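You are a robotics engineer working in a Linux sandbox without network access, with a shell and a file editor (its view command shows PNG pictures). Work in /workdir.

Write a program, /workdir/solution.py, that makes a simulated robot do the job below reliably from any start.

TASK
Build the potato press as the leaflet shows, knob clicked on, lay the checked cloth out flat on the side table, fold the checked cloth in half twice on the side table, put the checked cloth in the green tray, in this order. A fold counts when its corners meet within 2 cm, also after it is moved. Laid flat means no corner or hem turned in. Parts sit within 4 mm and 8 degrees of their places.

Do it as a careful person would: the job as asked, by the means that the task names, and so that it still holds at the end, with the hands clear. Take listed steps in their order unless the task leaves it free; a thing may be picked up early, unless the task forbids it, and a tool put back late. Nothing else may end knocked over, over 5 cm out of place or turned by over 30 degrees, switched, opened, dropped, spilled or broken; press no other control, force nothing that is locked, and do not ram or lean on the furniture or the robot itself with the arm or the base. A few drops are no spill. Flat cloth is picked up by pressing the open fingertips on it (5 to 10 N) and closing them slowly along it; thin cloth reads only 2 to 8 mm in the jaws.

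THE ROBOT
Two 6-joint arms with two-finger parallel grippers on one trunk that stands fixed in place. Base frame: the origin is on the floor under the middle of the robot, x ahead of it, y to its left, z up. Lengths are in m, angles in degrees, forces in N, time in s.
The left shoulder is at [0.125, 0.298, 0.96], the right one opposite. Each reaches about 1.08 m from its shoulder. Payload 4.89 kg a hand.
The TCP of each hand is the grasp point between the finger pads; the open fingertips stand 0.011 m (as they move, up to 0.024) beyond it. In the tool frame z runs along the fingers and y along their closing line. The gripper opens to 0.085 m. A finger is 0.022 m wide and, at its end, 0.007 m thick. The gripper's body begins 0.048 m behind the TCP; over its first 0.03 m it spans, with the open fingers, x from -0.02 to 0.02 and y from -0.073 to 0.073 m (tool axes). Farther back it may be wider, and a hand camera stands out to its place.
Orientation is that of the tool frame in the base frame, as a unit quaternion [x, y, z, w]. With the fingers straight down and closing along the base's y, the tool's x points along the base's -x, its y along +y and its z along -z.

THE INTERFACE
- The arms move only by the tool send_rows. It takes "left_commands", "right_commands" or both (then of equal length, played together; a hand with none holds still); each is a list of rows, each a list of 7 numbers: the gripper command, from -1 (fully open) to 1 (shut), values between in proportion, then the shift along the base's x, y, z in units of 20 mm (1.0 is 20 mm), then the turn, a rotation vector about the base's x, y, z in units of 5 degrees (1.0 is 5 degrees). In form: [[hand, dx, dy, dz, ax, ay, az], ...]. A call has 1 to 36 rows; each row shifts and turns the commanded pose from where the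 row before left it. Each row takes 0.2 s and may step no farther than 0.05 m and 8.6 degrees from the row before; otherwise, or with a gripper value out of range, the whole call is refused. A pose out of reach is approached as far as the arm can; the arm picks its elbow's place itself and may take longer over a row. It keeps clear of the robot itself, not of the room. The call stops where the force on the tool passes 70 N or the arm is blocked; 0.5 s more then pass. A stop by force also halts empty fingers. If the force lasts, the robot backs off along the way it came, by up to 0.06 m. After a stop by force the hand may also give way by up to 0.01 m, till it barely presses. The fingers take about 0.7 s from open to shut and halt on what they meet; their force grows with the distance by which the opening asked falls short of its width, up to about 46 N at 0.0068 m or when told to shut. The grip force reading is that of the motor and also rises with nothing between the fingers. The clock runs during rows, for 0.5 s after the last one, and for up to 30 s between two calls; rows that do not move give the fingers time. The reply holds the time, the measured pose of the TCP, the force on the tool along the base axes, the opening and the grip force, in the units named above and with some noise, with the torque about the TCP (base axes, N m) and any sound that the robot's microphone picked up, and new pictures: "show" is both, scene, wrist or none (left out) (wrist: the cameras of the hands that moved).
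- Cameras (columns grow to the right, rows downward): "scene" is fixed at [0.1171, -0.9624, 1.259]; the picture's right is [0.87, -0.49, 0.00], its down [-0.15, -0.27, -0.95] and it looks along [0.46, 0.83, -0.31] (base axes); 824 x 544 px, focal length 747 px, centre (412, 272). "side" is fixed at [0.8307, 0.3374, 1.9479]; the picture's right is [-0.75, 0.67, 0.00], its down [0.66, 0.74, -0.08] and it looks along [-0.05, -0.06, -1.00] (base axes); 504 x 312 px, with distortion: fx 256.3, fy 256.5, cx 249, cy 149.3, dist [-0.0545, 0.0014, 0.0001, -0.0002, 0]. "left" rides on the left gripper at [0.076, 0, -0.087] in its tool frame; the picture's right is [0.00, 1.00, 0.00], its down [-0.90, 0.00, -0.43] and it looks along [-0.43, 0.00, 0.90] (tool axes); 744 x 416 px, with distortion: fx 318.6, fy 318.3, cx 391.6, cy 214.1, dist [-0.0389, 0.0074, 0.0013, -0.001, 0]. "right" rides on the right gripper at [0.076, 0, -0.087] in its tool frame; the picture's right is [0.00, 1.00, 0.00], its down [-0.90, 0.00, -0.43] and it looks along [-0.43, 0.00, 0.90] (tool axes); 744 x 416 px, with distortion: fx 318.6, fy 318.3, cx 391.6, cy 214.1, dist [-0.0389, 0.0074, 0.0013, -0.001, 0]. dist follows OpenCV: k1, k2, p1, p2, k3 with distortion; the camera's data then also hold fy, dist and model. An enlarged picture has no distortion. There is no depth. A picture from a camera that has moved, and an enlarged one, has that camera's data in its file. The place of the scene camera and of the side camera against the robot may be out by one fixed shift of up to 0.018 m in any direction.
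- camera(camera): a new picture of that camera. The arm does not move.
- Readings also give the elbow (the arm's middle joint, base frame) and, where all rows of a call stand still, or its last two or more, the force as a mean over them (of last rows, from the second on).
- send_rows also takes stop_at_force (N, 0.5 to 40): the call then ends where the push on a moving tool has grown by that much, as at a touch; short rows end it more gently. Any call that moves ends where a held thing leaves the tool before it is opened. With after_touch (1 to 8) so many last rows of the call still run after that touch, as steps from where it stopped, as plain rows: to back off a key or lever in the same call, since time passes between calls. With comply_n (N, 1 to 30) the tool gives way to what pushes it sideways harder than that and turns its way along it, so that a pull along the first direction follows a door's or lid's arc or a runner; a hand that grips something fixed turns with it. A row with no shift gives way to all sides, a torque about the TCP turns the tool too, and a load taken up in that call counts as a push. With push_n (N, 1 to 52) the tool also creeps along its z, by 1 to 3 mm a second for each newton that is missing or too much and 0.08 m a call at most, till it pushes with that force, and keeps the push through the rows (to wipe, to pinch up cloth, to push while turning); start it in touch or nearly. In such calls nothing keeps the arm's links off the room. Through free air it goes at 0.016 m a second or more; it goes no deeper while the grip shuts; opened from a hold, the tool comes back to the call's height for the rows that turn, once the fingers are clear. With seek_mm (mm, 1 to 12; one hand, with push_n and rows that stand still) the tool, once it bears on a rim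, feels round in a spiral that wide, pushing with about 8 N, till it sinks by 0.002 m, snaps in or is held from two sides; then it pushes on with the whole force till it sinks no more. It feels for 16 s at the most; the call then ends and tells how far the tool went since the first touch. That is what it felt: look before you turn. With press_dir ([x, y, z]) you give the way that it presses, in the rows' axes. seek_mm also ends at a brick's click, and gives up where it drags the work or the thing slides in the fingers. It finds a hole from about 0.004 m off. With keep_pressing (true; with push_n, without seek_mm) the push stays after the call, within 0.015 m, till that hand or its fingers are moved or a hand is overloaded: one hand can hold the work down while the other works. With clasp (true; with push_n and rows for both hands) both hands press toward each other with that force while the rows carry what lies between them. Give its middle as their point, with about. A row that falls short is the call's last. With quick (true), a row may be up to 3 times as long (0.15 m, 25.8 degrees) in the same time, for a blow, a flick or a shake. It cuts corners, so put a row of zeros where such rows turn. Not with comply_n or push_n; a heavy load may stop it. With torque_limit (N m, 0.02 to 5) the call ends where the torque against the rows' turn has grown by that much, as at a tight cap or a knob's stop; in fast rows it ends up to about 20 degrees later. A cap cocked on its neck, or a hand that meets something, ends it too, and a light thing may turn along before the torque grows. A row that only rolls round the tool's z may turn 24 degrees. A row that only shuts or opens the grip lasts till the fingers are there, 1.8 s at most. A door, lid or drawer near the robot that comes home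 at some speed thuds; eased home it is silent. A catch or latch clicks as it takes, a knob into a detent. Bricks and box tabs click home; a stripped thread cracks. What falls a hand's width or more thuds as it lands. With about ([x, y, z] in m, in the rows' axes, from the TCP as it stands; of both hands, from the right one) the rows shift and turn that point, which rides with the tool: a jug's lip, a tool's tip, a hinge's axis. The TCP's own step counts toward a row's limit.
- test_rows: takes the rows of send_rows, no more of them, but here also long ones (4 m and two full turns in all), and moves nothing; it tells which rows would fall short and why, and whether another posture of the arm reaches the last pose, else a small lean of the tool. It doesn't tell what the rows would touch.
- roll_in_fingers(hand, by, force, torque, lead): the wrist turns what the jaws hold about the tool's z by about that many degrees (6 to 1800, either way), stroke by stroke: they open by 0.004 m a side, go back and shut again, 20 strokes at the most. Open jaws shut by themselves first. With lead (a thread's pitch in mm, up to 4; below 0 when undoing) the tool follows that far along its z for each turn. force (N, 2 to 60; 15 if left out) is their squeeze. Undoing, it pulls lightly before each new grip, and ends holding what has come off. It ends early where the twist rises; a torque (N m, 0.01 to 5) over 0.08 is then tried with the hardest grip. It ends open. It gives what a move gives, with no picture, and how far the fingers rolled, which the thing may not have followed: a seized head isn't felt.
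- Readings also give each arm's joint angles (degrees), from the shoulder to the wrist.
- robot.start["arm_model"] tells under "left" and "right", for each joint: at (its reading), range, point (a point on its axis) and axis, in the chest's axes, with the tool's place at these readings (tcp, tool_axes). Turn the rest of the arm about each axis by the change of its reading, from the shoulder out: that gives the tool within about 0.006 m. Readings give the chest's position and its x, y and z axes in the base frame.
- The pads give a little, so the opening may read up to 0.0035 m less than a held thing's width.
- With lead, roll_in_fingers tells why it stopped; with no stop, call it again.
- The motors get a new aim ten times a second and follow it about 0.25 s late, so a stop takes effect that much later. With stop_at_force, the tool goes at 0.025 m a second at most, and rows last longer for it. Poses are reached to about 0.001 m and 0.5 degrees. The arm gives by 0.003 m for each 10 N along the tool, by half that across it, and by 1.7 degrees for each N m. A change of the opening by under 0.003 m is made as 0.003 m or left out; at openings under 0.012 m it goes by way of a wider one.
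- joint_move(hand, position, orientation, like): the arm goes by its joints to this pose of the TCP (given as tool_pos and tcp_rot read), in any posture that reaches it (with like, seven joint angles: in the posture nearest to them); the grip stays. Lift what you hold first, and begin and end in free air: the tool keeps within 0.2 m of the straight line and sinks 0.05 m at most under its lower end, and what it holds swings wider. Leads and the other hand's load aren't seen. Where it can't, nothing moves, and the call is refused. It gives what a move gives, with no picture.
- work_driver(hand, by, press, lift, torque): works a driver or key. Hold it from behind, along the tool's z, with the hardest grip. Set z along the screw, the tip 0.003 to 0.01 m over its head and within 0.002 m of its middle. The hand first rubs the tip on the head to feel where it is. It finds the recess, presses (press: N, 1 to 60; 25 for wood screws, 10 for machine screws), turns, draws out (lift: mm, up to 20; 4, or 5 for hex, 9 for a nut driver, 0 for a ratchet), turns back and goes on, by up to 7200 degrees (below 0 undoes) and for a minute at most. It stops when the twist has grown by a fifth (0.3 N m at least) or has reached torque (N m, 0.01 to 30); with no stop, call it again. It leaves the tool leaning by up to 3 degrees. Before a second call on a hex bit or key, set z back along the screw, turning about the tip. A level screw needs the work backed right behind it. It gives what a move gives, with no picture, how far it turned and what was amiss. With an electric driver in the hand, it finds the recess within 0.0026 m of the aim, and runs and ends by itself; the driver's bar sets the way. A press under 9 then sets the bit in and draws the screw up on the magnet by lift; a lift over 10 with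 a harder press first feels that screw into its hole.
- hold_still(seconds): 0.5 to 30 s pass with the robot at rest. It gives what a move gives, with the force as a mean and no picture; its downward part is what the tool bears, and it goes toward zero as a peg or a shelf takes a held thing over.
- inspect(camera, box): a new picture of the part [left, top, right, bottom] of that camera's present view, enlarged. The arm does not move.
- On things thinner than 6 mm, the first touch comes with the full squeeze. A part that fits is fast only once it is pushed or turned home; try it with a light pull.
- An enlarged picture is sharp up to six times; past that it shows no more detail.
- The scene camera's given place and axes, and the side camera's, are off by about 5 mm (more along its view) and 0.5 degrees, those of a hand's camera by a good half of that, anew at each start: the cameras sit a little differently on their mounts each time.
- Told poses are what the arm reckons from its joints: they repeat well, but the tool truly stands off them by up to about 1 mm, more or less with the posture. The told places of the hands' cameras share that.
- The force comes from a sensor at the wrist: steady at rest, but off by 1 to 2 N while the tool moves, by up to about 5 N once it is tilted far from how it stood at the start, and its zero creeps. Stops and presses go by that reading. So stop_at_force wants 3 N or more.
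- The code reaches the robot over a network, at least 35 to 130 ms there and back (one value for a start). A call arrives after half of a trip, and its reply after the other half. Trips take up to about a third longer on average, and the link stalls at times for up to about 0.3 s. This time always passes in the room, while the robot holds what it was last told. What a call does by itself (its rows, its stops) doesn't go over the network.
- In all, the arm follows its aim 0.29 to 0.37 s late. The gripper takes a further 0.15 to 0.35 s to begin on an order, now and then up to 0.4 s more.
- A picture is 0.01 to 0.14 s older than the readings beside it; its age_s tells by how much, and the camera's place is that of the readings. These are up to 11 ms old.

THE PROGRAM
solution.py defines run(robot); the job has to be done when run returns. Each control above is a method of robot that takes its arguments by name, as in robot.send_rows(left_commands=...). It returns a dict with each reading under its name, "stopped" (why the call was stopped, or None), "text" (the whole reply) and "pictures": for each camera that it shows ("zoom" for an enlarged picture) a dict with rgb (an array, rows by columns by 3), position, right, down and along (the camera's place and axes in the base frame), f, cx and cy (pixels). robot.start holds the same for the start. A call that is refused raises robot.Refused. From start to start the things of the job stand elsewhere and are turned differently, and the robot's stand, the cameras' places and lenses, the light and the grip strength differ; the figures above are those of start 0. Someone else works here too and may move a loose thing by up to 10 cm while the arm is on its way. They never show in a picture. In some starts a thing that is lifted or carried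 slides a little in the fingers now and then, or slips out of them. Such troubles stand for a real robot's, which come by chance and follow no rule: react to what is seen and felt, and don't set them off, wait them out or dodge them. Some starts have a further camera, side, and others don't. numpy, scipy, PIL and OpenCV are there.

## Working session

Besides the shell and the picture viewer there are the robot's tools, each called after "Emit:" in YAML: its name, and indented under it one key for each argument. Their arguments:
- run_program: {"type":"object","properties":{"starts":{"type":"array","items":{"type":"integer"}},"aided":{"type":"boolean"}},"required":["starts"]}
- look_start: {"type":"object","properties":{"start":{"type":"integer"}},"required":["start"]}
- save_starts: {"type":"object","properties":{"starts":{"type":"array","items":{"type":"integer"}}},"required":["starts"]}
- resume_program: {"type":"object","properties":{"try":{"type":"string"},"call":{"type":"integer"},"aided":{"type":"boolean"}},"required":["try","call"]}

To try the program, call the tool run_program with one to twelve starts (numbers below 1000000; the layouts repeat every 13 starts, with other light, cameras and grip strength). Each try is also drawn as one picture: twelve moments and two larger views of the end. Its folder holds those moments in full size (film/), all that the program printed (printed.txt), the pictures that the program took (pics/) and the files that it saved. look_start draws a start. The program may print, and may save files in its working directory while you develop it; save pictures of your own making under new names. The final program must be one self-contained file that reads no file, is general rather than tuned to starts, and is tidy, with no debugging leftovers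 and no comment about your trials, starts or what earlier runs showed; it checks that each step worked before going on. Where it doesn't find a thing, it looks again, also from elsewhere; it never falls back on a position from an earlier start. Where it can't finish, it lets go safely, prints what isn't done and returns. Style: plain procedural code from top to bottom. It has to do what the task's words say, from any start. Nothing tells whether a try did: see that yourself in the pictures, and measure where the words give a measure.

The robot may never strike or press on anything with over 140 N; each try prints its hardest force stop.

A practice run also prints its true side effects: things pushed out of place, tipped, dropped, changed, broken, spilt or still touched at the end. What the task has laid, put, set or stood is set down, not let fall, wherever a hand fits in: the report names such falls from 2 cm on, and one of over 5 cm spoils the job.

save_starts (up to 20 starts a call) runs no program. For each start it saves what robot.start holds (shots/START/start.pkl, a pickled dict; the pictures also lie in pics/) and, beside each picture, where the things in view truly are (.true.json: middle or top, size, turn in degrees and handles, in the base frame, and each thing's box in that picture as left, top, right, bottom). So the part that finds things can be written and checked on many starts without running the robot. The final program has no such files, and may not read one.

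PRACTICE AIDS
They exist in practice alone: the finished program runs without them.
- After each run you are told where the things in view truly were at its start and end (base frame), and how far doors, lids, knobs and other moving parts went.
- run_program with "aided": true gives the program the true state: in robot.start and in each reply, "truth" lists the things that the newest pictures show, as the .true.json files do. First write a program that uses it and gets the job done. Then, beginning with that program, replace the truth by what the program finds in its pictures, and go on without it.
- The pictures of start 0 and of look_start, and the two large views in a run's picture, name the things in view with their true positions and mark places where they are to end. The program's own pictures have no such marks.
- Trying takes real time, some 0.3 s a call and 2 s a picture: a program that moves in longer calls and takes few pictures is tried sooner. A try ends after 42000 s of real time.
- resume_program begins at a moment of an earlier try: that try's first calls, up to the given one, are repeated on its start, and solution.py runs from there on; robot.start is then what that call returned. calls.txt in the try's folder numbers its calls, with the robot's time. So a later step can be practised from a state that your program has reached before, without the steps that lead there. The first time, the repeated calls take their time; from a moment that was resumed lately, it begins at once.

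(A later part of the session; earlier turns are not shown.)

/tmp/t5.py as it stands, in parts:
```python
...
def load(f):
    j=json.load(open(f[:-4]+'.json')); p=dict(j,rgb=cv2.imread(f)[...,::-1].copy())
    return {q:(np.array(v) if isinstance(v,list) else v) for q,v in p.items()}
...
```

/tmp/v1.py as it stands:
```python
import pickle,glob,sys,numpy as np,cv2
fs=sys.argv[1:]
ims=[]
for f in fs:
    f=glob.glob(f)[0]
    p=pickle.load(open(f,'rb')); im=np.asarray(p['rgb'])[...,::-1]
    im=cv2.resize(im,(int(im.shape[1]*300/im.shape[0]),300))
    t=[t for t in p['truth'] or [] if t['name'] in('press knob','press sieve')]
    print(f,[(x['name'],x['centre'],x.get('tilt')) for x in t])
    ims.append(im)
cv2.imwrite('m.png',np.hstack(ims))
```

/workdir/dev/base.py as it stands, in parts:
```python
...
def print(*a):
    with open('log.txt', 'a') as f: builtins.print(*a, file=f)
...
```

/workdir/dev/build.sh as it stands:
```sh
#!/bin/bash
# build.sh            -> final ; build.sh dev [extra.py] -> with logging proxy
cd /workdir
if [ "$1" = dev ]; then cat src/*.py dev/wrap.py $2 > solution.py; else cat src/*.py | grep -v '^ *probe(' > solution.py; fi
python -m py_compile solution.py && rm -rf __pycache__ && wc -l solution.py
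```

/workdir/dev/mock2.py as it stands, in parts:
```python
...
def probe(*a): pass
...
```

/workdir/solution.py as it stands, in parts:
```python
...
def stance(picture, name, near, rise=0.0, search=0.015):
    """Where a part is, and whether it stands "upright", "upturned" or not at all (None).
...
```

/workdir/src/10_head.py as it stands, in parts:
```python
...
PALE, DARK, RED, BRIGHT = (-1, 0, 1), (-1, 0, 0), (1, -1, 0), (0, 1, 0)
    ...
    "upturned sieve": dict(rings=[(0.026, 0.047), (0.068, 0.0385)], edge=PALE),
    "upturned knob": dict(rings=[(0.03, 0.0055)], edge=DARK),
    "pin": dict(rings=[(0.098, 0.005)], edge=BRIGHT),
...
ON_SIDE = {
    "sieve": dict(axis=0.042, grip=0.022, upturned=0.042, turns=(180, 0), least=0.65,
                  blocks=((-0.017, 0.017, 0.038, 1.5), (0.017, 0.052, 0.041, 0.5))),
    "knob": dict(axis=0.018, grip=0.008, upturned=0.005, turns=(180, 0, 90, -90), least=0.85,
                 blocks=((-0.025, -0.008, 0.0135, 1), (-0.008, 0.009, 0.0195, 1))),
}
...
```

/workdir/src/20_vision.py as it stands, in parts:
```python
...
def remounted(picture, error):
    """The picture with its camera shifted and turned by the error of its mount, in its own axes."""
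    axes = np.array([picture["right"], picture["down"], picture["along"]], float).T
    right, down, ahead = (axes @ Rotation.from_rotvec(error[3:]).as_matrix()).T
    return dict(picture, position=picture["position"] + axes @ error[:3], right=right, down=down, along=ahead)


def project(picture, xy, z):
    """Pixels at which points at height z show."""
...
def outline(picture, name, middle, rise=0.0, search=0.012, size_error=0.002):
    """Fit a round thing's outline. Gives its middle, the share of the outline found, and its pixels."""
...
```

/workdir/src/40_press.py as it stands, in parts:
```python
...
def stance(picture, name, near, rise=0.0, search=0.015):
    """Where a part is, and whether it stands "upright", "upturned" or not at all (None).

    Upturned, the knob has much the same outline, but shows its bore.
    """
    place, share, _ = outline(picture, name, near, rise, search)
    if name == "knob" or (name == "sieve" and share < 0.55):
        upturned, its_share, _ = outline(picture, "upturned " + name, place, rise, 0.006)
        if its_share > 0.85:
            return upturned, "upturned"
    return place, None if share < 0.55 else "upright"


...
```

```bash
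cd /workdir && awk '/^BUILD/{f=1} f' runs/035_start5/log.txt | grep -E 'spot' | head -4 | cut -c1-100; awk '/^BUILD/{f=1} f' runs/035_start12/log.txt | grep -E 'spot' | head -8 | cut -c1-100; python /tmp/v1.py 'runs/035_start5/p018*' 'runs/035_start5/p020*' 'runs/035_start12/p026*' 'runs/035_start12/p027*'
cat > /tmp/t9.py <<'E'
import sys,glob,pickle,numpy as np
sys.path.insert(0,'/workdir'); import solution as S
def pk(f):
    p=pickle.load(open(f,'rb')); return S.remounted(p,p['mount'])
from collections import defaultdict
R=defaultdict(list)
for f in sorted(sum([glob.glob(f'runs/{r}*/p*Z.pkl') for r in sys.argv[1:]],[])):
    if not('take' in f or 'fallen' in f or 'exper' in f): continue
    p=pk(f)
    for t in p['truth'] or []:
        name=t['name'].split()[-1]
        if name in('sieve','beaker') and t['centre'][2]<.79:
            c=np.array(t['centre'][:2]); u=S.project(p,c,t['centre'][2]); H,W=p['rgb'].shape[:2]
            if not(.35*W<u[0]<.65*W and .3*H<u[1]<.7*H): continue
            k=round(t.get('tilt',0)/90)
            for d in ([0,0],[.007,0],[-.006,.008]):
                pl,sh,_=S.outline(p,'sieve',c+d,search=.015); p2,s2,_=S.outline(p,'upturned sieve',pl,search=.006)
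                R[name,k].append((sh,s2,s2-sh))
for k in sorted(R):
    v=np.array(R[k]); print(k,len(v),*[np.percentile(v[:,i],[0,5,50,95,100]).round(2) for i in range(3)])
E
dev/build.sh >/dev/null; python /tmp/t9.py 028 029 031 032 033 035; rm -rf __pycache__
```

```text
OK spot ['beaker'] ([0.8374, 0.5417], 0.81)
OK spot ['sieve'] ([0.7754, 0.4142], 0.47)
OK spot ['plunger'] ([0.6814, 0.6862], 0.87)
OK spot ['lid'] ([0.7354, 0.5562], 0.97)
OK spot ['beaker'] ([0.8758, 0.4796], 0.91)
OK spot ['sieve'] ([0.8329, 0.1988], 0.42)
OK spot ['plunger'] ([0.7149, 0.6468], 0.96)
OK spot ['lid'] ([0.7169, 0.5028], 0.99)
OK spot ['knob'] ([0.6629, 0.3608], 0.95)
OK spot ['sieve'] ([0.8467, 0.6126], 0.38)
OK spot ['plunger'] ([0.7167, 0.6466], 0.96)
OK spot ['lid'] ([0.7167, 0.5026], 0.98)
runs/035_start5/p018_findparts-buildpress.pkl [('press sieve', [0.844, 0.542, 0.785], 81), ('press knob', [0.684, 0.435, 0.755], 0)]
runs/035_start5/p020_take-buildpressZ.pkl [('press sieve', [0.844, 0.542, 0.785], 81), ('press knob', [0.684, 0.435, 0.755], 0)]
runs/035_start12/p026_take-buildpressZ.pkl [('press sieve', [0.862, 0.624, 0.775], 180), ('press knob', [0.664, 0.359, 0.758], 76)]
runs/035_start12/p027_take-buildpress.pkl [('press sieve', [0.862, 0.624, 0.775], 180), ('press knob', [0.664, 0.359, 0.758], 76)]
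('beaker', 0) 39 [0.   0.   0.87 0.9  0.9 ] [0.29 0.35 0.4  0.47 0.47] [-0.51 -0.5  -0.46  0.29  0.36]
('sieve', 0) 390 [0.64 0.83 1.   1.   1.  ] [0.28 0.39 0.54 0.68 0.73] [-0.63 -0.58 -0.43 -0.28 -0.13]
('sieve', 1) 99 [0.   0.   0.21 0.32 0.37] [0.26 0.29 0.37 0.47 0.59] [-0.02  0.04  0.19  0.4   0.54]
('sieve', 2) 3 [0.61 0.61 0.61 0.61 0.61] [0.84 0.84 0.84 0.84 0.84] [0.23 0.23 0.23 0.23 0.23]
```

View /workdir/m.png

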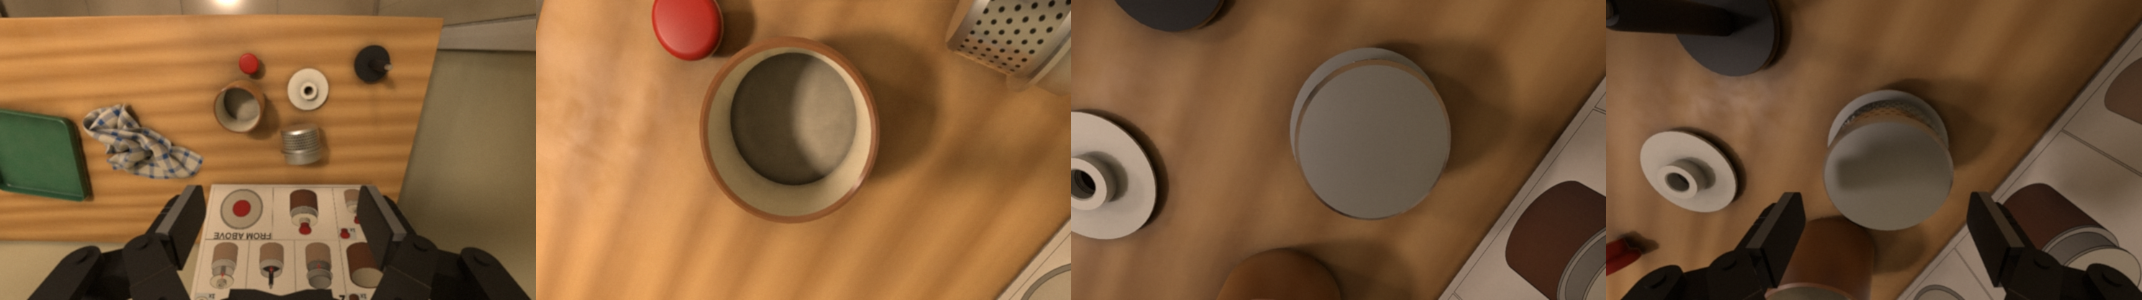

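```bash
cd /workdir && python - <<'E'
p='src/40_press.py'
s=open(p).read()
s=s.replace('''    if name == "knob" or (name == "sieve" and share < 0.55):''','''    if name in ON_SIDE:''').replace('if its_share > 0.85:','if its_share > max(0.77, share - 0.12):')
s=s.replace('''    """Where a part is, and whether it stands "upright", "upturned" or not at all (None).

    Upturned, the knob has much the same outline, but shows its bore.
    """''','''    """Where a part is, and whether it stands "upright", "upturned" or not at all (None)."""''')
open(p,'w').write(s)
p='src/10_head.py'
s=open(p).read()
s=s.replace('''    "upturned knob": dict(rings=[(0.03, 0.0055)], edge=DARK),''','''    "upturned knob": dict(rings=[(0.03, 0.0055)], edge=DARK),  # its bore''')
open(p,'w').write(s)
E
dev/build.sh && python /tmp/t8.py 028 029 031 032 033 035 2>&1 | grep "^("; rm -rf __pycache__; mkdir -p /tmp/src_036 && cp src/* /tmp/src_036/ && cp solution.py /tmp/solution_036.py; sed -n 1,12p dev/mock2.py | cut -c1-160; timeout 500 python dev/mock2.py 1 2 2>&1 | tail -8 | cut -c1-200; rm -rf __pycache__; grep -c probe solution.py
```

```text
1271 solution.py
('knob', 0) {'upright': 252} err [0.9 2.3] side score [nan nan nan]
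('knob', 1) {None: 464, 'upturned': 4} err [1.8 6. ] side score [0.86 0.91 0.95]
('knob', 2) {'upturned': 263, 'upright': 1, None: 6} err [ 1.  11.7] side score [0.84 0.85 0.85]
('sieve', 0) {'upright': 369} err [0.9 4.1] side score [nan nan nan]
('sieve', 1) {None: 54} err [ 5.1 10.6] side score [0.71 0.84 0.86]
('sieve', 2) {'upturned': 3} err [1. 1.] side score [nan nan nan]
"""dry run of the whole program: kinematics only, perception patched"""
import sys, pickle, json, numpy as np, os, glob
sys.path.insert(0,'/workdir/dev')
from vis import start
import kin
exec(''.join(open(f).read() for f in sorted(glob.glob('/workdir/src/*.py'))))
def probe(*a): pass
def fz(hand, point, turn):
    fingers = turn.apply([0, 0, 1]); wrist = point - (0.242 + TIP) * fingers - ARM_BASE[hand]
    swing = heading(wrist) + SIDE[hand] * np.degrees(np.arcsin(0.134 / np.hypot(*wrist[:2])))
    e = wrist - 0.1 * unit(np.cross(fingers, np.append(along(swing + 90), 0))) + ARM_BASE[hand]
    return e[2] - TABLE if e[0] > 0.52 else 1
Not done: build the press, lay the cloth flat, fold it twice, put it in the tray (the sieve does not stand where it was seen)
Traceback (most recent call last):
  File "/workdir/dev/mock2.py", line 78, in <module>
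    print(n, 'calls', R.calls, 't %.0f' % R.r['clock'], 'side %.3f' % state['tray side'], ' '.join('%s.%s:%d/%d/z%d' % (k[0], k[1], v[0] * 1000, v[1], v[3] * 1000) for k, v in R.worst.items() if v[0] 
                                                                      ~~~~~^^^^^^^^^^^^^
KeyError: 'tray side'
0
```

```bash
cd /workdir && grep -n "outline" dev/mock2.py | cut -c1-200; python - <<'E'
p='dev/mock2.py'
s=open(p).read()
s=s.replace("def probe(*a): pass","def probe(*a): pass\ndef stance(picture, name, near, rise=0.0, search=0.015): return outline(picture, name, near, rise, search)[0], 'upright'")
open(p,'w').write(s)
E
timeout 550 python dev/mock2.py 1 2 2>&1 | tail -8 | cut -c1-260; rm -rf __pycache__; cmp solution.py /tmp/solution_036.py && echo same
```

```text
48:def outline(p, name, m, rise=0, search=0, size_error=0): return np.array(m), 1, None
Done: build the press, lay the cloth flat, fold it twice, put it in the tray
1 calls 221 t 386 side -0.033  {}
Done: build the press, lay the cloth flat, fold it twice, put it in the tray
2 calls 221 t 384 side -0.026  {}
same
```

Emit:
run_program:
  starts: [156,157,158,159,160,161,162,163,164,165,166,167]

```text
start 156: the program ran to its end; ended at 671 s after 342 calls; force stops 0; side effects: none; picture: runs/036_start156/film.png
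truly, at the start (base frame, m): press beaker middle [0.871, 0.436, 0.777], turned 27.0 degrees; press sieve middle [0.883, 0.665, 0.775], turned -50.0 degrees; press plunger middle [0.741, 0.639, 0.789], turned 76.0 degrees; guide lid middle [0.746, 0.454, 0.751], turned -90.0 degrees; press knob middle [0.671, 0.362, 0.755], turned -75.0 degrees; checked cloth middle [0.858, 0.165, 0.759], its own corners [[0.773, 0.204, 0.749], [0.833, 0.106, 0.741], [0.955, 0.112, 0.741], [0.897, 0.312, 0.741]], 28% lying open; side table top [0.895, 0.2, 0.74], turned -90.0 degrees; cloth tray top [0.909, -0.182, 0.744], turned -58.0 degrees
truly, at the end (base frame, m): press beaker middle [0.853, 0.549, 0.777], turned 22.0 degrees; press sieve middle [0.854, 0.547, 0.805], turned -91.0 degrees; press plunger middle [0.854, 0.546, 0.822], turned 37.0 degrees; guide lid middle [0.854, 0.546, 0.845], turned -176.0 degrees; press knob middle [0.854, 0.546, 0.873], turned -114.0 degrees; checked cloth middle [0.907, -0.172, 0.748], its own corners [[0.796, -0.149, 0.751], [0.801, -0.147, 0.748], [0.794, -0.156, 0.748], [0.8, -0.147, 0.745]], 27% lying open; side table top [0.895, 0.2, 0.74], turned -90.0 degrees; cloth tray top [0.909, -0.182, 0.744], turned -58.0 degrees
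Done: build the press, lay the cloth flat, fold it twice, put it in the tray

start 157: the program ran to its end; ended at 416 s after 236 calls; force stops 0; side effects: none; picture: runs/036_start157/film.png
truly, at the start (base frame, m): press beaker middle [0.868, 0.509, 0.777], turned 35.0 degrees; press sieve middle [0.884, 0.684, 0.775], turned -173.0 degrees; press plunger middle [0.764, 0.662, 0.789], turned 48.0 degrees; guide lid middle [0.738, 0.516, 0.751], turned -85.0 degrees; press knob middle [0.851, 0.386, 0.755], turned 57.0 degrees; checked cloth middle [0.905, 0.207, 0.76], its own corners [[0.807, 0.223, 0.75], [0.872, 0.164, 0.741], [0.994, 0.139, 0.741], [0.984, 0.364, 0.747]], 32% lying open; cloth tray top [0.868, -0.178, 0.744], turned -65.0 degrees; door lever middle [0.489, 0.972, 1.021], turned to -0.0 degrees (shut 0.0, open 40.0)
truly, at the end (base frame, m): press beaker middle [0.863, 0.546, 0.777], turned 33.0 degrees; press sieve middle [0.864, 0.544, 0.805], turned 150.0 degrees; press plunger middle [0.865, 0.544, 0.822], turned 10.0 degrees; guide lid middle [0.865, 0.544, 0.845], turned -126.0 degrees; press knob middle [0.865, 0.544, 0.873], turned -70.0 degrees; checked cloth middle [0.87, -0.169, 0.748], its own corners [[0.765, -0.134, 0.748], [0.762, -0.136, 0.747], [0.762, -0.134, 0.745], [0.768, -0.133, 0.75]], 27% lying open; side table top [0.895, 0.2, 0.74], turned -90.0 degrees; cloth tray top [0.868, -0.179, 0.744], turned -65.0 degrees; green tray middle [0.868, -0.179, 0.752], turned -65.0 degrees
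truly, parts that move: door lever turns from 0 (shut) to 40 (open) degrees: -0 at the start, -0 to -0 on the way, -0 at the end
Done: build the press, lay the cloth flat, fold it twice, put it in the tray

start 158: the program ran to its end; ended at 543 s after 296 calls; force stops 0; side effects: none; picture: runs/036_start158/film.png
truly, at the start (base frame, m): press beaker middle [0.781, 0.367, 0.777], turned -83.0 degrees; press sieve middle [0.876, 0.505, 0.775], turned -29.0 degrees; press plunger middle [0.739, 0.72, 0.789], turned -128.0 degrees; guide lid middle [0.718, 0.555, 0.751], turned -119.0 degrees; press knob middle [0.642, 0.39, 0.755], turned -62.0 degrees; checked cloth middle [0.922, 0.186, 0.76], its own corners [[0.837, 0.208, 0.761], [0.894, 0.136, 0.741], [1.01, 0.121, 0.741], [0.974, 0.35, 0.741]], 29% lying open; side table top [0.895, 0.2, 0.74], turned -90.0 degrees; cloth tray top [0.865, -0.165, 0.744], turned -71.0 degrees
truly, at the end (base frame, m): press beaker middle [0.786, 0.555, 0.777], turned -84.0 degrees; press sieve middle [0.786, 0.555, 0.805], turned -65.0 degrees; press plunger middle [0.787, 0.555, 0.822], turned -163.0 degrees; guide lid middle [0.786, 0.555, 0.845], turned -156.0 degrees; press knob middle [0.787, 0.555, 0.873], turned -98.0 degrees; checked cloth middle [0.868, -0.156, 0.748], its own corners [[0.764, -0.11, 0.748], [0.769, -0.11, 0.747], [0.762, -0.119, 0.746], [0.771, -0.108, 0.746]], 26% lying open; side table top [0.895, 0.2, 0.74], turned -90.0 degrees; cloth tray top [0.865, -0.165, 0.744], turned -71.0 degrees; green tray middle [0.865, -0.165, 0.752], turned -71.0 degrees
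truly, parts that move: door lever turns from 0 (shut) to 40 (open) degrees: -0 at the start, -0 to -0 on the way, -0 at the end
Done: build the press, lay the cloth flat, fold it twice, put it in the tray

start 159: the program ran to its end; ended at 423 s after 236 calls; force stops 0; side effects: none; picture: runs/036_start159/film.png
truly, at the start (base frame, m): press beaker middle [0.817, 0.531, 0.777], turned 169.0 degrees; press sieve middle [0.876, 0.699, 0.775], turned 37.0 degrees; press plunger middle [0.726, 0.695, 0.789], turned 96.0 degrees; guide lid middle [0.645, 0.539, 0.751], turned -51.0 degrees; press knob middle [0.812, 0.414, 0.755], turned -63.0 degrees; checked cloth middle [0.886, 0.206, 0.762], its own corners [[0.796, 0.22, 0.749], [0.854, 0.148, 0.741], [0.96, 0.129, 0.741], [0.965, 0.355, 0.762]], 29% lying open; side table top [0.895, 0.2, 0.74], turned -90.0 degrees; cloth tray top [0.848, -0.153, 0.744], turned -116.0 degrees; door lever middle [0.489, 0.972, 1.021], turned to -0.0 degrees (shut 0.0, open 40.0)
truly, at the end (base frame, m): press beaker middle [0.809, 0.573, 0.777], turned 169.0 degrees; press sieve middle [0.81, 0.572, 0.805], turned 3.0 degrees; press plunger middle [0.81, 0.571, 0.822], turned 63.0 degrees; guide lid middle [0.81, 0.571, 0.845], turned -85.0 degrees; press knob middle [0.81, 0.571, 0.873], turned 158.0 degrees; checked cloth middle [0.853, -0.147, 0.747], its own corners [[0.809, -0.045, 0.748], [0.807, -0.042, 0.747], [0.809, -0.044, 0.745], [0.815, -0.046, 0.751]], 27% lying open; side table top [0.895, 0.2, 0.74], turned -90.0 degrees; cloth tray top [0.848, -0.153, 0.744], turned -116.0 degrees; green tray middle [0.848, -0.153, 0.752], turned -116.0 degrees
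truly, parts that move: door lever turns from 0 (shut) to 40 (open) degrees: -0 at the start, -0 to -0 on the way, -0 at the end
Done: build the press, lay the cloth flat, fold it twice, put it in the tray

start 160: the program ran to its end; ended at 557 s after 291 calls; force stops 0; side effects: none; picture: runs/036_start160/film.png
truly, at the start (base frame, m): press beaker middle [0.765, 0.409, 0.777], turned 36.0 degrees; press sieve middle [0.895, 0.638, 0.775], turned -49.0 degrees; press plunger middle [0.773, 0.607, 0.789], turned 89.0 degrees; guide lid middle [0.663, 0.624, 0.751], turned -162.0 degrees; press knob middle [0.652, 0.451, 0.755], turned 24.0 degrees; checked cloth middle [0.819, 0.182, 0.76], its own corners [[0.744, 0.226, 0.741], [0.78, 0.135, 0.741], [0.916, 0.113, 0.741], [0.9, 0.333, 0.741]], 31% lying open; side table top [0.895, 0.2, 0.74], turned -90.0 degrees; cloth tray top [0.889, -0.061, 0.744], turned -97.0 degrees
truly, at the end (base frame, m): press beaker middle [0.783, 0.642, 0.777], turned 31.0 degrees; press sieve middle [0.783, 0.64, 0.805], turned -103.0 degrees; press plunger middle [0.784, 0.639, 0.822], turned 64.0 degrees; guide lid middle [0.784, 0.639, 0.845], turned 159.0 degrees; press knob middle [0.784, 0.639, 0.873], turned -20.0 degrees; checked cloth middle [0.894, -0.058, 0.748], its own corners [[0.82, 0.028, 0.751], [0.822, 0.026, 0.747], [0.812, 0.019, 0.746], [0.825, 0.026, 0.745]], 26% lying open; side table top [0.895, 0.2, 0.74], turned -90.0 degrees; cloth tray top [0.889, -0.061, 0.744], turned -97.0 degrees
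truly, parts that move: door lever turns from 0 (shut) to 40 (open) degrees: -0 at the start, -0 to -0 on the way, -0 at the end
Done: build the press, lay the cloth flat, fold it twice, put it in the tray

start 161: the program ran to its end; ended at 400 s after 222 calls; force stops 0; side effects: none; picture: runs/036_start161/film.png
truly, at the start (base frame, m): press beaker middle [0.765, 0.416, 0.777], turned -2.0 degrees; press sieve middle [0.872, 0.634, 0.775], turned -108.0 degrees; press plunger middle [0.683, 0.685, 0.789], turned -19.0 degrees; guide lid middle [0.737, 0.556, 0.751], turned -87.0 degrees; press knob middle [0.665, 0.354, 0.755], turned -13.0 degrees; checked cloth middle [0.857, 0.148, 0.759], its own corners [[0.764, 0.157, 0.75], [0.812, 0.087, 0.741], [0.938, 0.07, 0.741], [0.903, 0.309, 0.741]], 28% lying open; side table top [0.895, 0.2, 0.74], turned -90.0 degrees; cloth tray top [0.894, -0.114, 0.744], turned -99.0 degrees
truly, at the end (base frame, m): press beaker middle [0.782, 0.595, 0.777], turned -5.0 degrees; press sieve middle [0.783, 0.595, 0.805], turned -146.0 degrees; press plunger middle [0.785, 0.595, 0.822], turned -58.0 degrees; guide lid middle [0.784, 0.595, 0.845], turned -126.0 degrees; press knob middle [0.785, 0.595, 0.873], turned -111.0 degrees; checked cloth middle [0.897, -0.106, 0.747], its own corners [[0.829, -0.019, 0.749], [0.825, -0.019, 0.747], [0.827, -0.014, 0.745], [0.833, -0.019, 0.751]], 27% lying open; side table top [0.895, 0.2, 0.74], turned -90.0 degrees; cloth tray top [0.894, -0.114, 0.744], turned -99.0 degrees
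truly, parts that move: door lever turns from 0 (shut) to 40 (open) degrees: -0 at the start, -0 to -0 on the way, -0 at the end
Done: build the press, lay the cloth flat, fold it twice, put it in the tray

start 162: the program ran to its end; ended at 646 s after 351 calls; force stops 0; side effects: none; picture: runs/036_start162/film.png
truly, at the start (base frame, m): press beaker middle [0.797, 0.457, 0.777], turned -80.0 degrees; press sieve middle [0.877, 0.641, 0.775], turned -85.0 degrees; press plunger middle [0.697, 0.701, 0.789], turned 137.0 degrees; guide lid middle [0.657, 0.551, 0.751], turned -46.0 degrees; press knob middle [0.67, 0.332, 0.755], turned -8.0 degrees; checked cloth middle [0.827, 0.215, 0.76], its own corners [[0.733, 0.242, 0.746], [0.798, 0.165, 0.741], [0.935, 0.163, 0.741], [0.826, 0.347, 0.741]], 27% lying open; side table top [0.895, 0.25, 0.74], turned -90.0 degrees; cloth tray top [0.792, -0.116, 0.744], turned -65.0 degrees; green tray middle [0.792, -0.116, 0.752], turned -65.0 degrees
truly, at the end (base frame, m): press beaker middle [0.781, 0.609, 0.777], turned -83.0 degrees; press sieve middle [0.781, 0.609, 0.805], turned -122.0 degrees; press plunger middle [0.782, 0.608, 0.822], turned 110.0 degrees; guide lid middle [0.782, 0.608, 0.845], turned -88.0 degrees; press knob middle [0.782, 0.608, 0.873], turned -45.0 degrees; checked cloth middle [0.797, -0.11, 0.748], its own corners [[0.688, -0.07, 0.745], [0.689, -0.072, 0.747], [0.692, -0.072, 0.75], [0.7, -0.068, 0.761]], 27% lying open; side table top [0.895, 0.25, 0.74], turned -90.0 degrees; cloth tray top [0.792, -0.116, 0.744], turned -65.0 degrees; green tray middle [0.792, -0.116, 0.752], turned -65.0 degrees
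truly, parts that move: door lever turns from 0 (shut) to 40 (open) degrees: -0 at the start, -0 to -0 on the way, -0 at the end
Done: build the press, lay the cloth flat, fold it twice, put it in the tray

start 163: the program ran to its end; ended at 789 s after 394 calls; force stops 0; side effects: none; picture: runs/036_start163/film.png
truly, at the start (base frame, m): press beaker middle [0.867, 0.447, 0.777], turned -80.0 degrees; press sieve middle [0.904, 0.587, 0.775], turned -84.0 degrees; press plunger middle [0.79, 0.657, 0.789], turned -11.0 degrees; guide lid middle [0.74, 0.393, 0.751], turned 11.0 degrees; press knob middle [0.657, 0.511, 0.755], turned 64.0 degrees; checked cloth middle [0.847, 0.15, 0.765], its own corners [[0.778, 0.184, 0.741], [0.834, 0.091, 0.741], [0.926, 0.085, 0.741], [0.846, 0.266, 0.764]], 18% lying open; cloth tray top [0.826, -0.07, 0.744], turned -104.0 degrees; green tray middle [0.826, -0.07, 0.752], turned -104.0 degrees
truly, at the end (base frame, m): press beaker middle [0.832, 0.644, 0.777], turned -80.0 degrees; press sieve middle [0.832, 0.642, 0.805], turned -88.0 degrees; press plunger middle [0.833, 0.641, 0.822], turned -44.0 degrees; guide lid middle [0.833, 0.641, 0.845], turned -68.0 degrees; press knob middle [0.833, 0.641, 0.873], turned 31.0 degrees; checked cloth middle [0.828, -0.073, 0.748], its own corners [[0.78, 0.028, 0.745], [0.772, 0.019, 0.765], [0.772, 0.016, 0.76], [0.781, 0.012, 0.755]], 27% lying open; side table top [0.895, 0.2, 0.74], turned -90.0 degrees; cloth tray top [0.824, -0.068, 0.744], turned -103.0 degrees; green tray middle [0.824, -0.068, 0.752], turned -103.0 degrees
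truly, parts that move: door lever turns from 0 (shut) to 40 (open) degrees: -0 at the start, -0 to -0 on the way, -0 at the end
Done: build the press, lay the cloth flat, fold it twice, put it in the tray

start 164: the program ran to its end; ended at 416 s after 222 calls; force stops 0; side effects: none; picture: runs/036_start164/film.png
truly, at the start (base frame, m): press beaker middle [0.9, 0.45, 0.777], turned -45.0 degrees; press sieve middle [0.899, 0.63, 0.775], turned -164.0 degrees; press plunger middle [0.696, 0.642, 0.789], turned 173.0 degrees; guide lid middle [0.69, 0.422, 0.751], turned 70.0 degrees; press knob middle [0.789, 0.468, 0.755], turned 10.0 degrees; checked cloth middle [0.862, 0.168, 0.761], its own corners [[0.777, 0.213, 0.752], [0.827, 0.123, 0.741], [0.923, 0.07, 0.741], [0.964, 0.298, 0.741]], 30% lying open; side table top [0.895, 0.2, 0.74], turned -90.0 degrees; cloth tray top [0.858, -0.165, 0.744], turned -116.0 degrees
truly, at the end (base frame, m): press beaker middle [0.879, 0.565, 0.777], turned -43.0 degrees; press sieve middle [0.879, 0.564, 0.805], turned 163.0 degrees; press plunger middle [0.88, 0.564, 0.822], turned 139.0 degrees; guide lid middle [0.879, 0.564, 0.845], turned -24.0 degrees; press knob middle [0.88, 0.564, 0.873], turned -38.0 degrees; checked cloth middle [0.86, -0.161, 0.747], its own corners [[0.822, -0.059, 0.748], [0.822, -0.055, 0.747], [0.823, -0.051, 0.745], [0.827, -0.058, 0.749]], 27% lying open; side table top [0.895, 0.2, 0.74], turned -90.0 degrees; cloth tray top [0.856, -0.164, 0.744], turned -116.0 degrees; green tray middle [0.856, -0.164, 0.752], turned -116.0 degrees
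truly, parts that move: door lever turns from 0 (shut) to 40 (open) degrees: -0 at the start, -0 to -0 on the way, -0 at the end
Done: build the press, lay the cloth flat, fold it twice, put it in the tray

start 165: the program ran to its end; ended at 538 s after 288 calls; force stops 0; side effects: none; picture: runs/036_start165/film.png
truly, at the start (base frame, m): press beaker middle [0.878, 0.494, 0.777], turned -58.0 degrees; press sieve middle [0.882, 0.663, 0.775], turned -1.0 degrees; press plunger middle [0.745, 0.585, 0.789], turned -90.0 degrees; guide lid middle [0.708, 0.346, 0.751], turned 179.0 degrees; press knob middle [0.666, 0.676, 0.755], turned -113.0 degrees; checked cloth middle [0.828, 0.141, 0.762], its own corners [[0.738, 0.175, 0.748], [0.795, 0.091, 0.741], [0.908, 0.054, 0.741], [0.908, 0.291, 0.741]], 31% lying open; side table top [0.895, 0.2, 0.74], turned -90.0 degrees; cloth tray top [0.839, -0.081, 0.744], turned -94.0 degrees; green tray middle [0.839, -0.081, 0.752], turned -94.0 degrees
truly, at the end (base frame, m): press beaker middle [0.855, 0.618, 0.777], turned -56.0 degrees; press sieve middle [0.855, 0.617, 0.805], turned -48.0 degrees; press plunger middle [0.855, 0.616, 0.822], turned -168.0 degrees; guide lid middle [0.855, 0.616, 0.845], turned 146.0 degrees; press knob middle [0.855, 0.616, 0.873], turned -145.0 degrees; checked cloth middle [0.844, -0.077, 0.748], its own corners [[0.77, 0.007, 0.749], [0.772, 0.007, 0.747], [0.762, 0.0, 0.747], [0.774, 0.005, 0.745]], 27% lying open; side table top [0.895, 0.2, 0.74], turned -90.0 degrees; cloth tray top [0.839, -0.081, 0.744], turned -94.0 degrees
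truly, parts that move: door lever turns from 0 (shut) to 40 (open) degrees: -0 at the start, -0 to -0 on the way, -0 at the end
Done: build the press, lay the cloth flat, fold it twice, put it in the tray

start 166: the program ran to its end; ended at 717 s after 374 calls; force stops 0; side effects: none; picture: runs/036_start166/film.png
truly, at the start (base frame, m): press beaker middle [0.886, 0.443, 0.777], turned -88.0 degrees; press sieve middle [0.908, 0.598, 0.775], turned -135.0 degrees; press plunger middle [0.776, 0.543, 0.789], turned -99.0 degrees; guide lid middle [0.714, 0.41, 0.751], turned -15.0 degrees; press knob middle [0.66, 0.645, 0.755], turned -79.0 degrees; checked cloth middle [0.907, 0.173, 0.76], its own corners [[0.812, 0.186, 0.741], [0.896, 0.115, 0.741], [1.013, 0.124, 0.741], [0.911, 0.348, 0.741]], 35% lying open; side table top [0.895, 0.2, 0.74], turned -90.0 degrees; cloth tray top [0.891, -0.086, 0.744], turned -99.0 degrees
truly, at the end (base frame, m): press beaker middle [0.859, 0.618, 0.777], turned -92.0 degrees; press sieve middle [0.859, 0.618, 0.805], turned -159.0 degrees; press plunger middle [0.861, 0.617, 0.822], turned -93.0 degrees; guide lid middle [0.86, 0.617, 0.845], turned -54.0 degrees; press knob middle [0.861, 0.617, 0.873], turned -118.0 degrees; checked cloth middle [0.895, -0.079, 0.748], its own corners [[0.822, 0.004, 0.75], [0.829, 0.005, 0.752], [0.826, 0.008, 0.754], [0.839, -0.008, 0.745]], 26% lying open; side table top [0.895, 0.2, 0.74], turned -90.0 degrees; cloth tray top [0.891, -0.086, 0.744], turned -99.0 degrees
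truly, parts that move: door lever turns from 0 (shut) to 40 (open) degrees: -0 at the start, -0 to -0 on the way, -0 at the end
Done: build the press, lay the cloth flat, fold it twice, put it in the tray

start 167: the program ran to its end; ended at 450 s after 236 calls; force stops 0; side effects: none; picture: runs/036_start167/film.png
truly, at the start (base frame, m): press beaker middle [0.678, 0.304, 0.777], turned 115.0 degrees; press sieve middle [0.896, 0.579, 0.775], turned 109.0 degrees; press plunger middle [0.685, 0.686, 0.789], turned -166.0 degrees; guide lid middle [0.745, 0.504, 0.751], turned -92.0 degrees; press knob middle [0.765, 0.403, 0.755], turned -91.0 degrees; checked cloth middle [0.868, 0.136, 0.762], its own corners [[0.776, 0.176, 0.741], [0.844, 0.078, 0.741], [0.947, 0.069, 0.741], [0.885, 0.293, 0.741]], 30% lying open; side table top [0.895, 0.2, 0.74], turned -90.0 degrees; cloth tray top [0.838, -0.102, 0.744], turned -120.0 degrees; green tray middle [0.838, -0.102, 0.752], turned -120.0 degrees
truly, at the end (base frame, m): press beaker middle [0.734, 0.628, 0.777], turned 114.0 degrees; press sieve middle [0.734, 0.628, 0.805], turned 73.0 degrees; press plunger middle [0.735, 0.628, 0.822], turned 158.0 degrees; guide lid middle [0.735, 0.628, 0.845], turned -113.0 degrees; press knob middle [0.735, 0.628, 0.873], turned -82.0 degrees; checked cloth middle [0.845, -0.102, 0.748], its own corners [[0.809, 0.002, 0.749], [0.804, 0.001, 0.748], [0.81, 0.005, 0.745], [0.812, 0.001, 0.75]], 26% lying open; side table top [0.895, 0.2, 0.74], turned -90.0 degrees; cloth tray top [0.837, -0.102, 0.744], turned -120.0 degrees; green tray middle [0.837, -0.102, 0.752], turned -120.0 degrees
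truly, parts that move: door lever turns from 0 (shut) to 40 (open) degrees: -0 at the start, -0 to -0 on the way, -0 at the end
Done: build the press, lay the cloth flat, fold it twice, put it in the tray
```

```bash
cd /workdir && python - <<'E'
import numpy as np
C={156:[[0.796,-0.149,0.751],[0.801,-0.147,0.748],[0.794,-0.156,0.748],[0.8,-0.147,0.745]],
157:[[0.765,-0.134,0.748],[0.762,-0.136,0.747],[0.762,-0.134,0.745],[0.768,-0.133,0.75]],
158:[[0.764,-0.11,0.748],[0.769,-0.11,0.747],[0.762,-0.119,0.746],[0.771,-0.108,0.746]],
159:[[0.809,-0.045,0.748],[0.807,-0.042,0.747],[0.809,-0.044,0.745],[0.815,-0.046,0.751]],
160:[[0.82,0.028,0.751],[0.822,0.026,0.747],[0.812,0.019,0.746],[0.825,0.026,0.745]],
161:[[0.829,-0.019,0.749],[0.825,-0.019,0.747],[0.827,-0.014,0.745],[0.833,-0.019,0.751]],
162:[[0.688,-0.07,0.745],[0.689,-0.072,0.747],[0.692,-0.072,0.75],[0.7,-0.068,0.761]],
163:[[0.78,0.028,0.745],[0.772,0.019,0.765],[0.772,0.016,0.76],[0.781,0.012,0.755]],
164:[[0.822,-0.059,0.748],[0.822,-0.055,0.747],[0.823,-0.051,0.745],[0.827,-0.058,0.749]],
165:[[0.77,0.007,0.749],[0.772,0.007,0.747],[0.762,0.0,0.747],[0.774,0.005,0.745]],
166:[[0.822,0.004,0.75],[0.829,0.005,0.752],[0.826,0.008,0.754],[0.839,-0.008,0.745]],
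167:[[0.809,0.002,0.749],[0.804,0.001,0.748],[0.81,0.005,0.745],[0.812,0.001,0.75]]}
for k,c in C.items():
    c=np.array(c); d=c[:,None]-c
    print(k,'3D %.1f'%(1000*np.linalg.norm(d,axis=2).max()),'plan %.1f'%(1000*np.linalg.norm(d[...,:2],axis=2).max()))
E
cat dev/zs.py | head -30 | cut -c1-170; for s in 162 163 166; do ls runs/036_start$s/pics/*zoom.png | tail -14 | xargs -n1 basename | tr '\n' ' '; echo; done
```

```text
156 3D 11.4 plan 11.4
157 3D 7.9 plan 6.7
158 3D 14.2 plan 14.2
159 3D 9.8 plan 8.9
160 3D 14.8 plan 14.8
161 3D 9.8 plan 8.0
162 3D 20.1 plan 12.2
163 3D 23.3 plan 16.0
164 3D 9.0 plan 8.1
165 3D 13.2 plan 13.0
166 3D 22.5 plan 20.8
167 3D 8.2 plan 8.0
"""zs.py RUN starts cols W [from] [to]: the program's enlarged cloth pictures of an unaided run"""
import sys; sys.path.insert(0,'/workdir/dev')
from vis import *
run,sel,cols,W=sys.argv[1],sys.argv[2].split(','),int(sys.argv[3]),int(sys.argv[4]); a=int(sys.argv[5]) if len(sys.argv)>5 else 0; b=int(sys.argv[6]) if len(sys.argv)>6 e
ims=[]
for n in sel:
    for f in sorted(glob.glob(f'/workdir/runs/{run}_start{n}/pics/*zoom.png')):
        j=json.load(open(f[:-4]+'.json')); k=int(os.path.basename(f)[:3])
        P=np.array(j['position'])
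        if not(a<=k<=b) or P[2]<1.09 or P[1]>0.42: continue
        p=dict(j,rgb=cv2.imread(f)[...,::-1].copy()); p={q:(np.array(v) if isinstance(v,list) else v) for q,v in p.items()}
        im=bright(rect(p,0.54,1.06,P[1]-.27,P[1]+.27,0.742,0.54/W)); cv2.putText(im,f'{n} {k}',(2,12),0,.4,(0,255,255),1); ims.append(im)
tile(ims,cols); print(len(ims))
137_zoom.png 148_zoom.png 152_zoom.png 168_zoom.png 195_zoom.png 221_zoom.png 247_zoom.png 262_zoom.png 288_zoom.png 312_zoom.png 324_zoom.png 343_zoom.png 371_zoom.png 398_zoom.png 
152_zoom.png 178_zoom.png 205_zoom.png 231_zoom.png 256_zoom.png 271_zoom.png 296_zoom.png 321_zoom.png 336_zoom.png 358_zoom.png 370_zoom.png 389_zoom.png 417_zoom.png 443_zoom.png 
135_zoom.png 140_zoom.png 167_zoom.png 194_zoom.png 219_zoom.png 245_zoom.png 260_zoom.png 285_zoom.png 310_zoom.png 335_zoom.png 350_zoom.png 369_zoom.png 397_zoom.png 423_zoom.png 
```

```bash
cd /workdir && python dev/zs.py 036 162,163,166 7 280
```

```text
40
```

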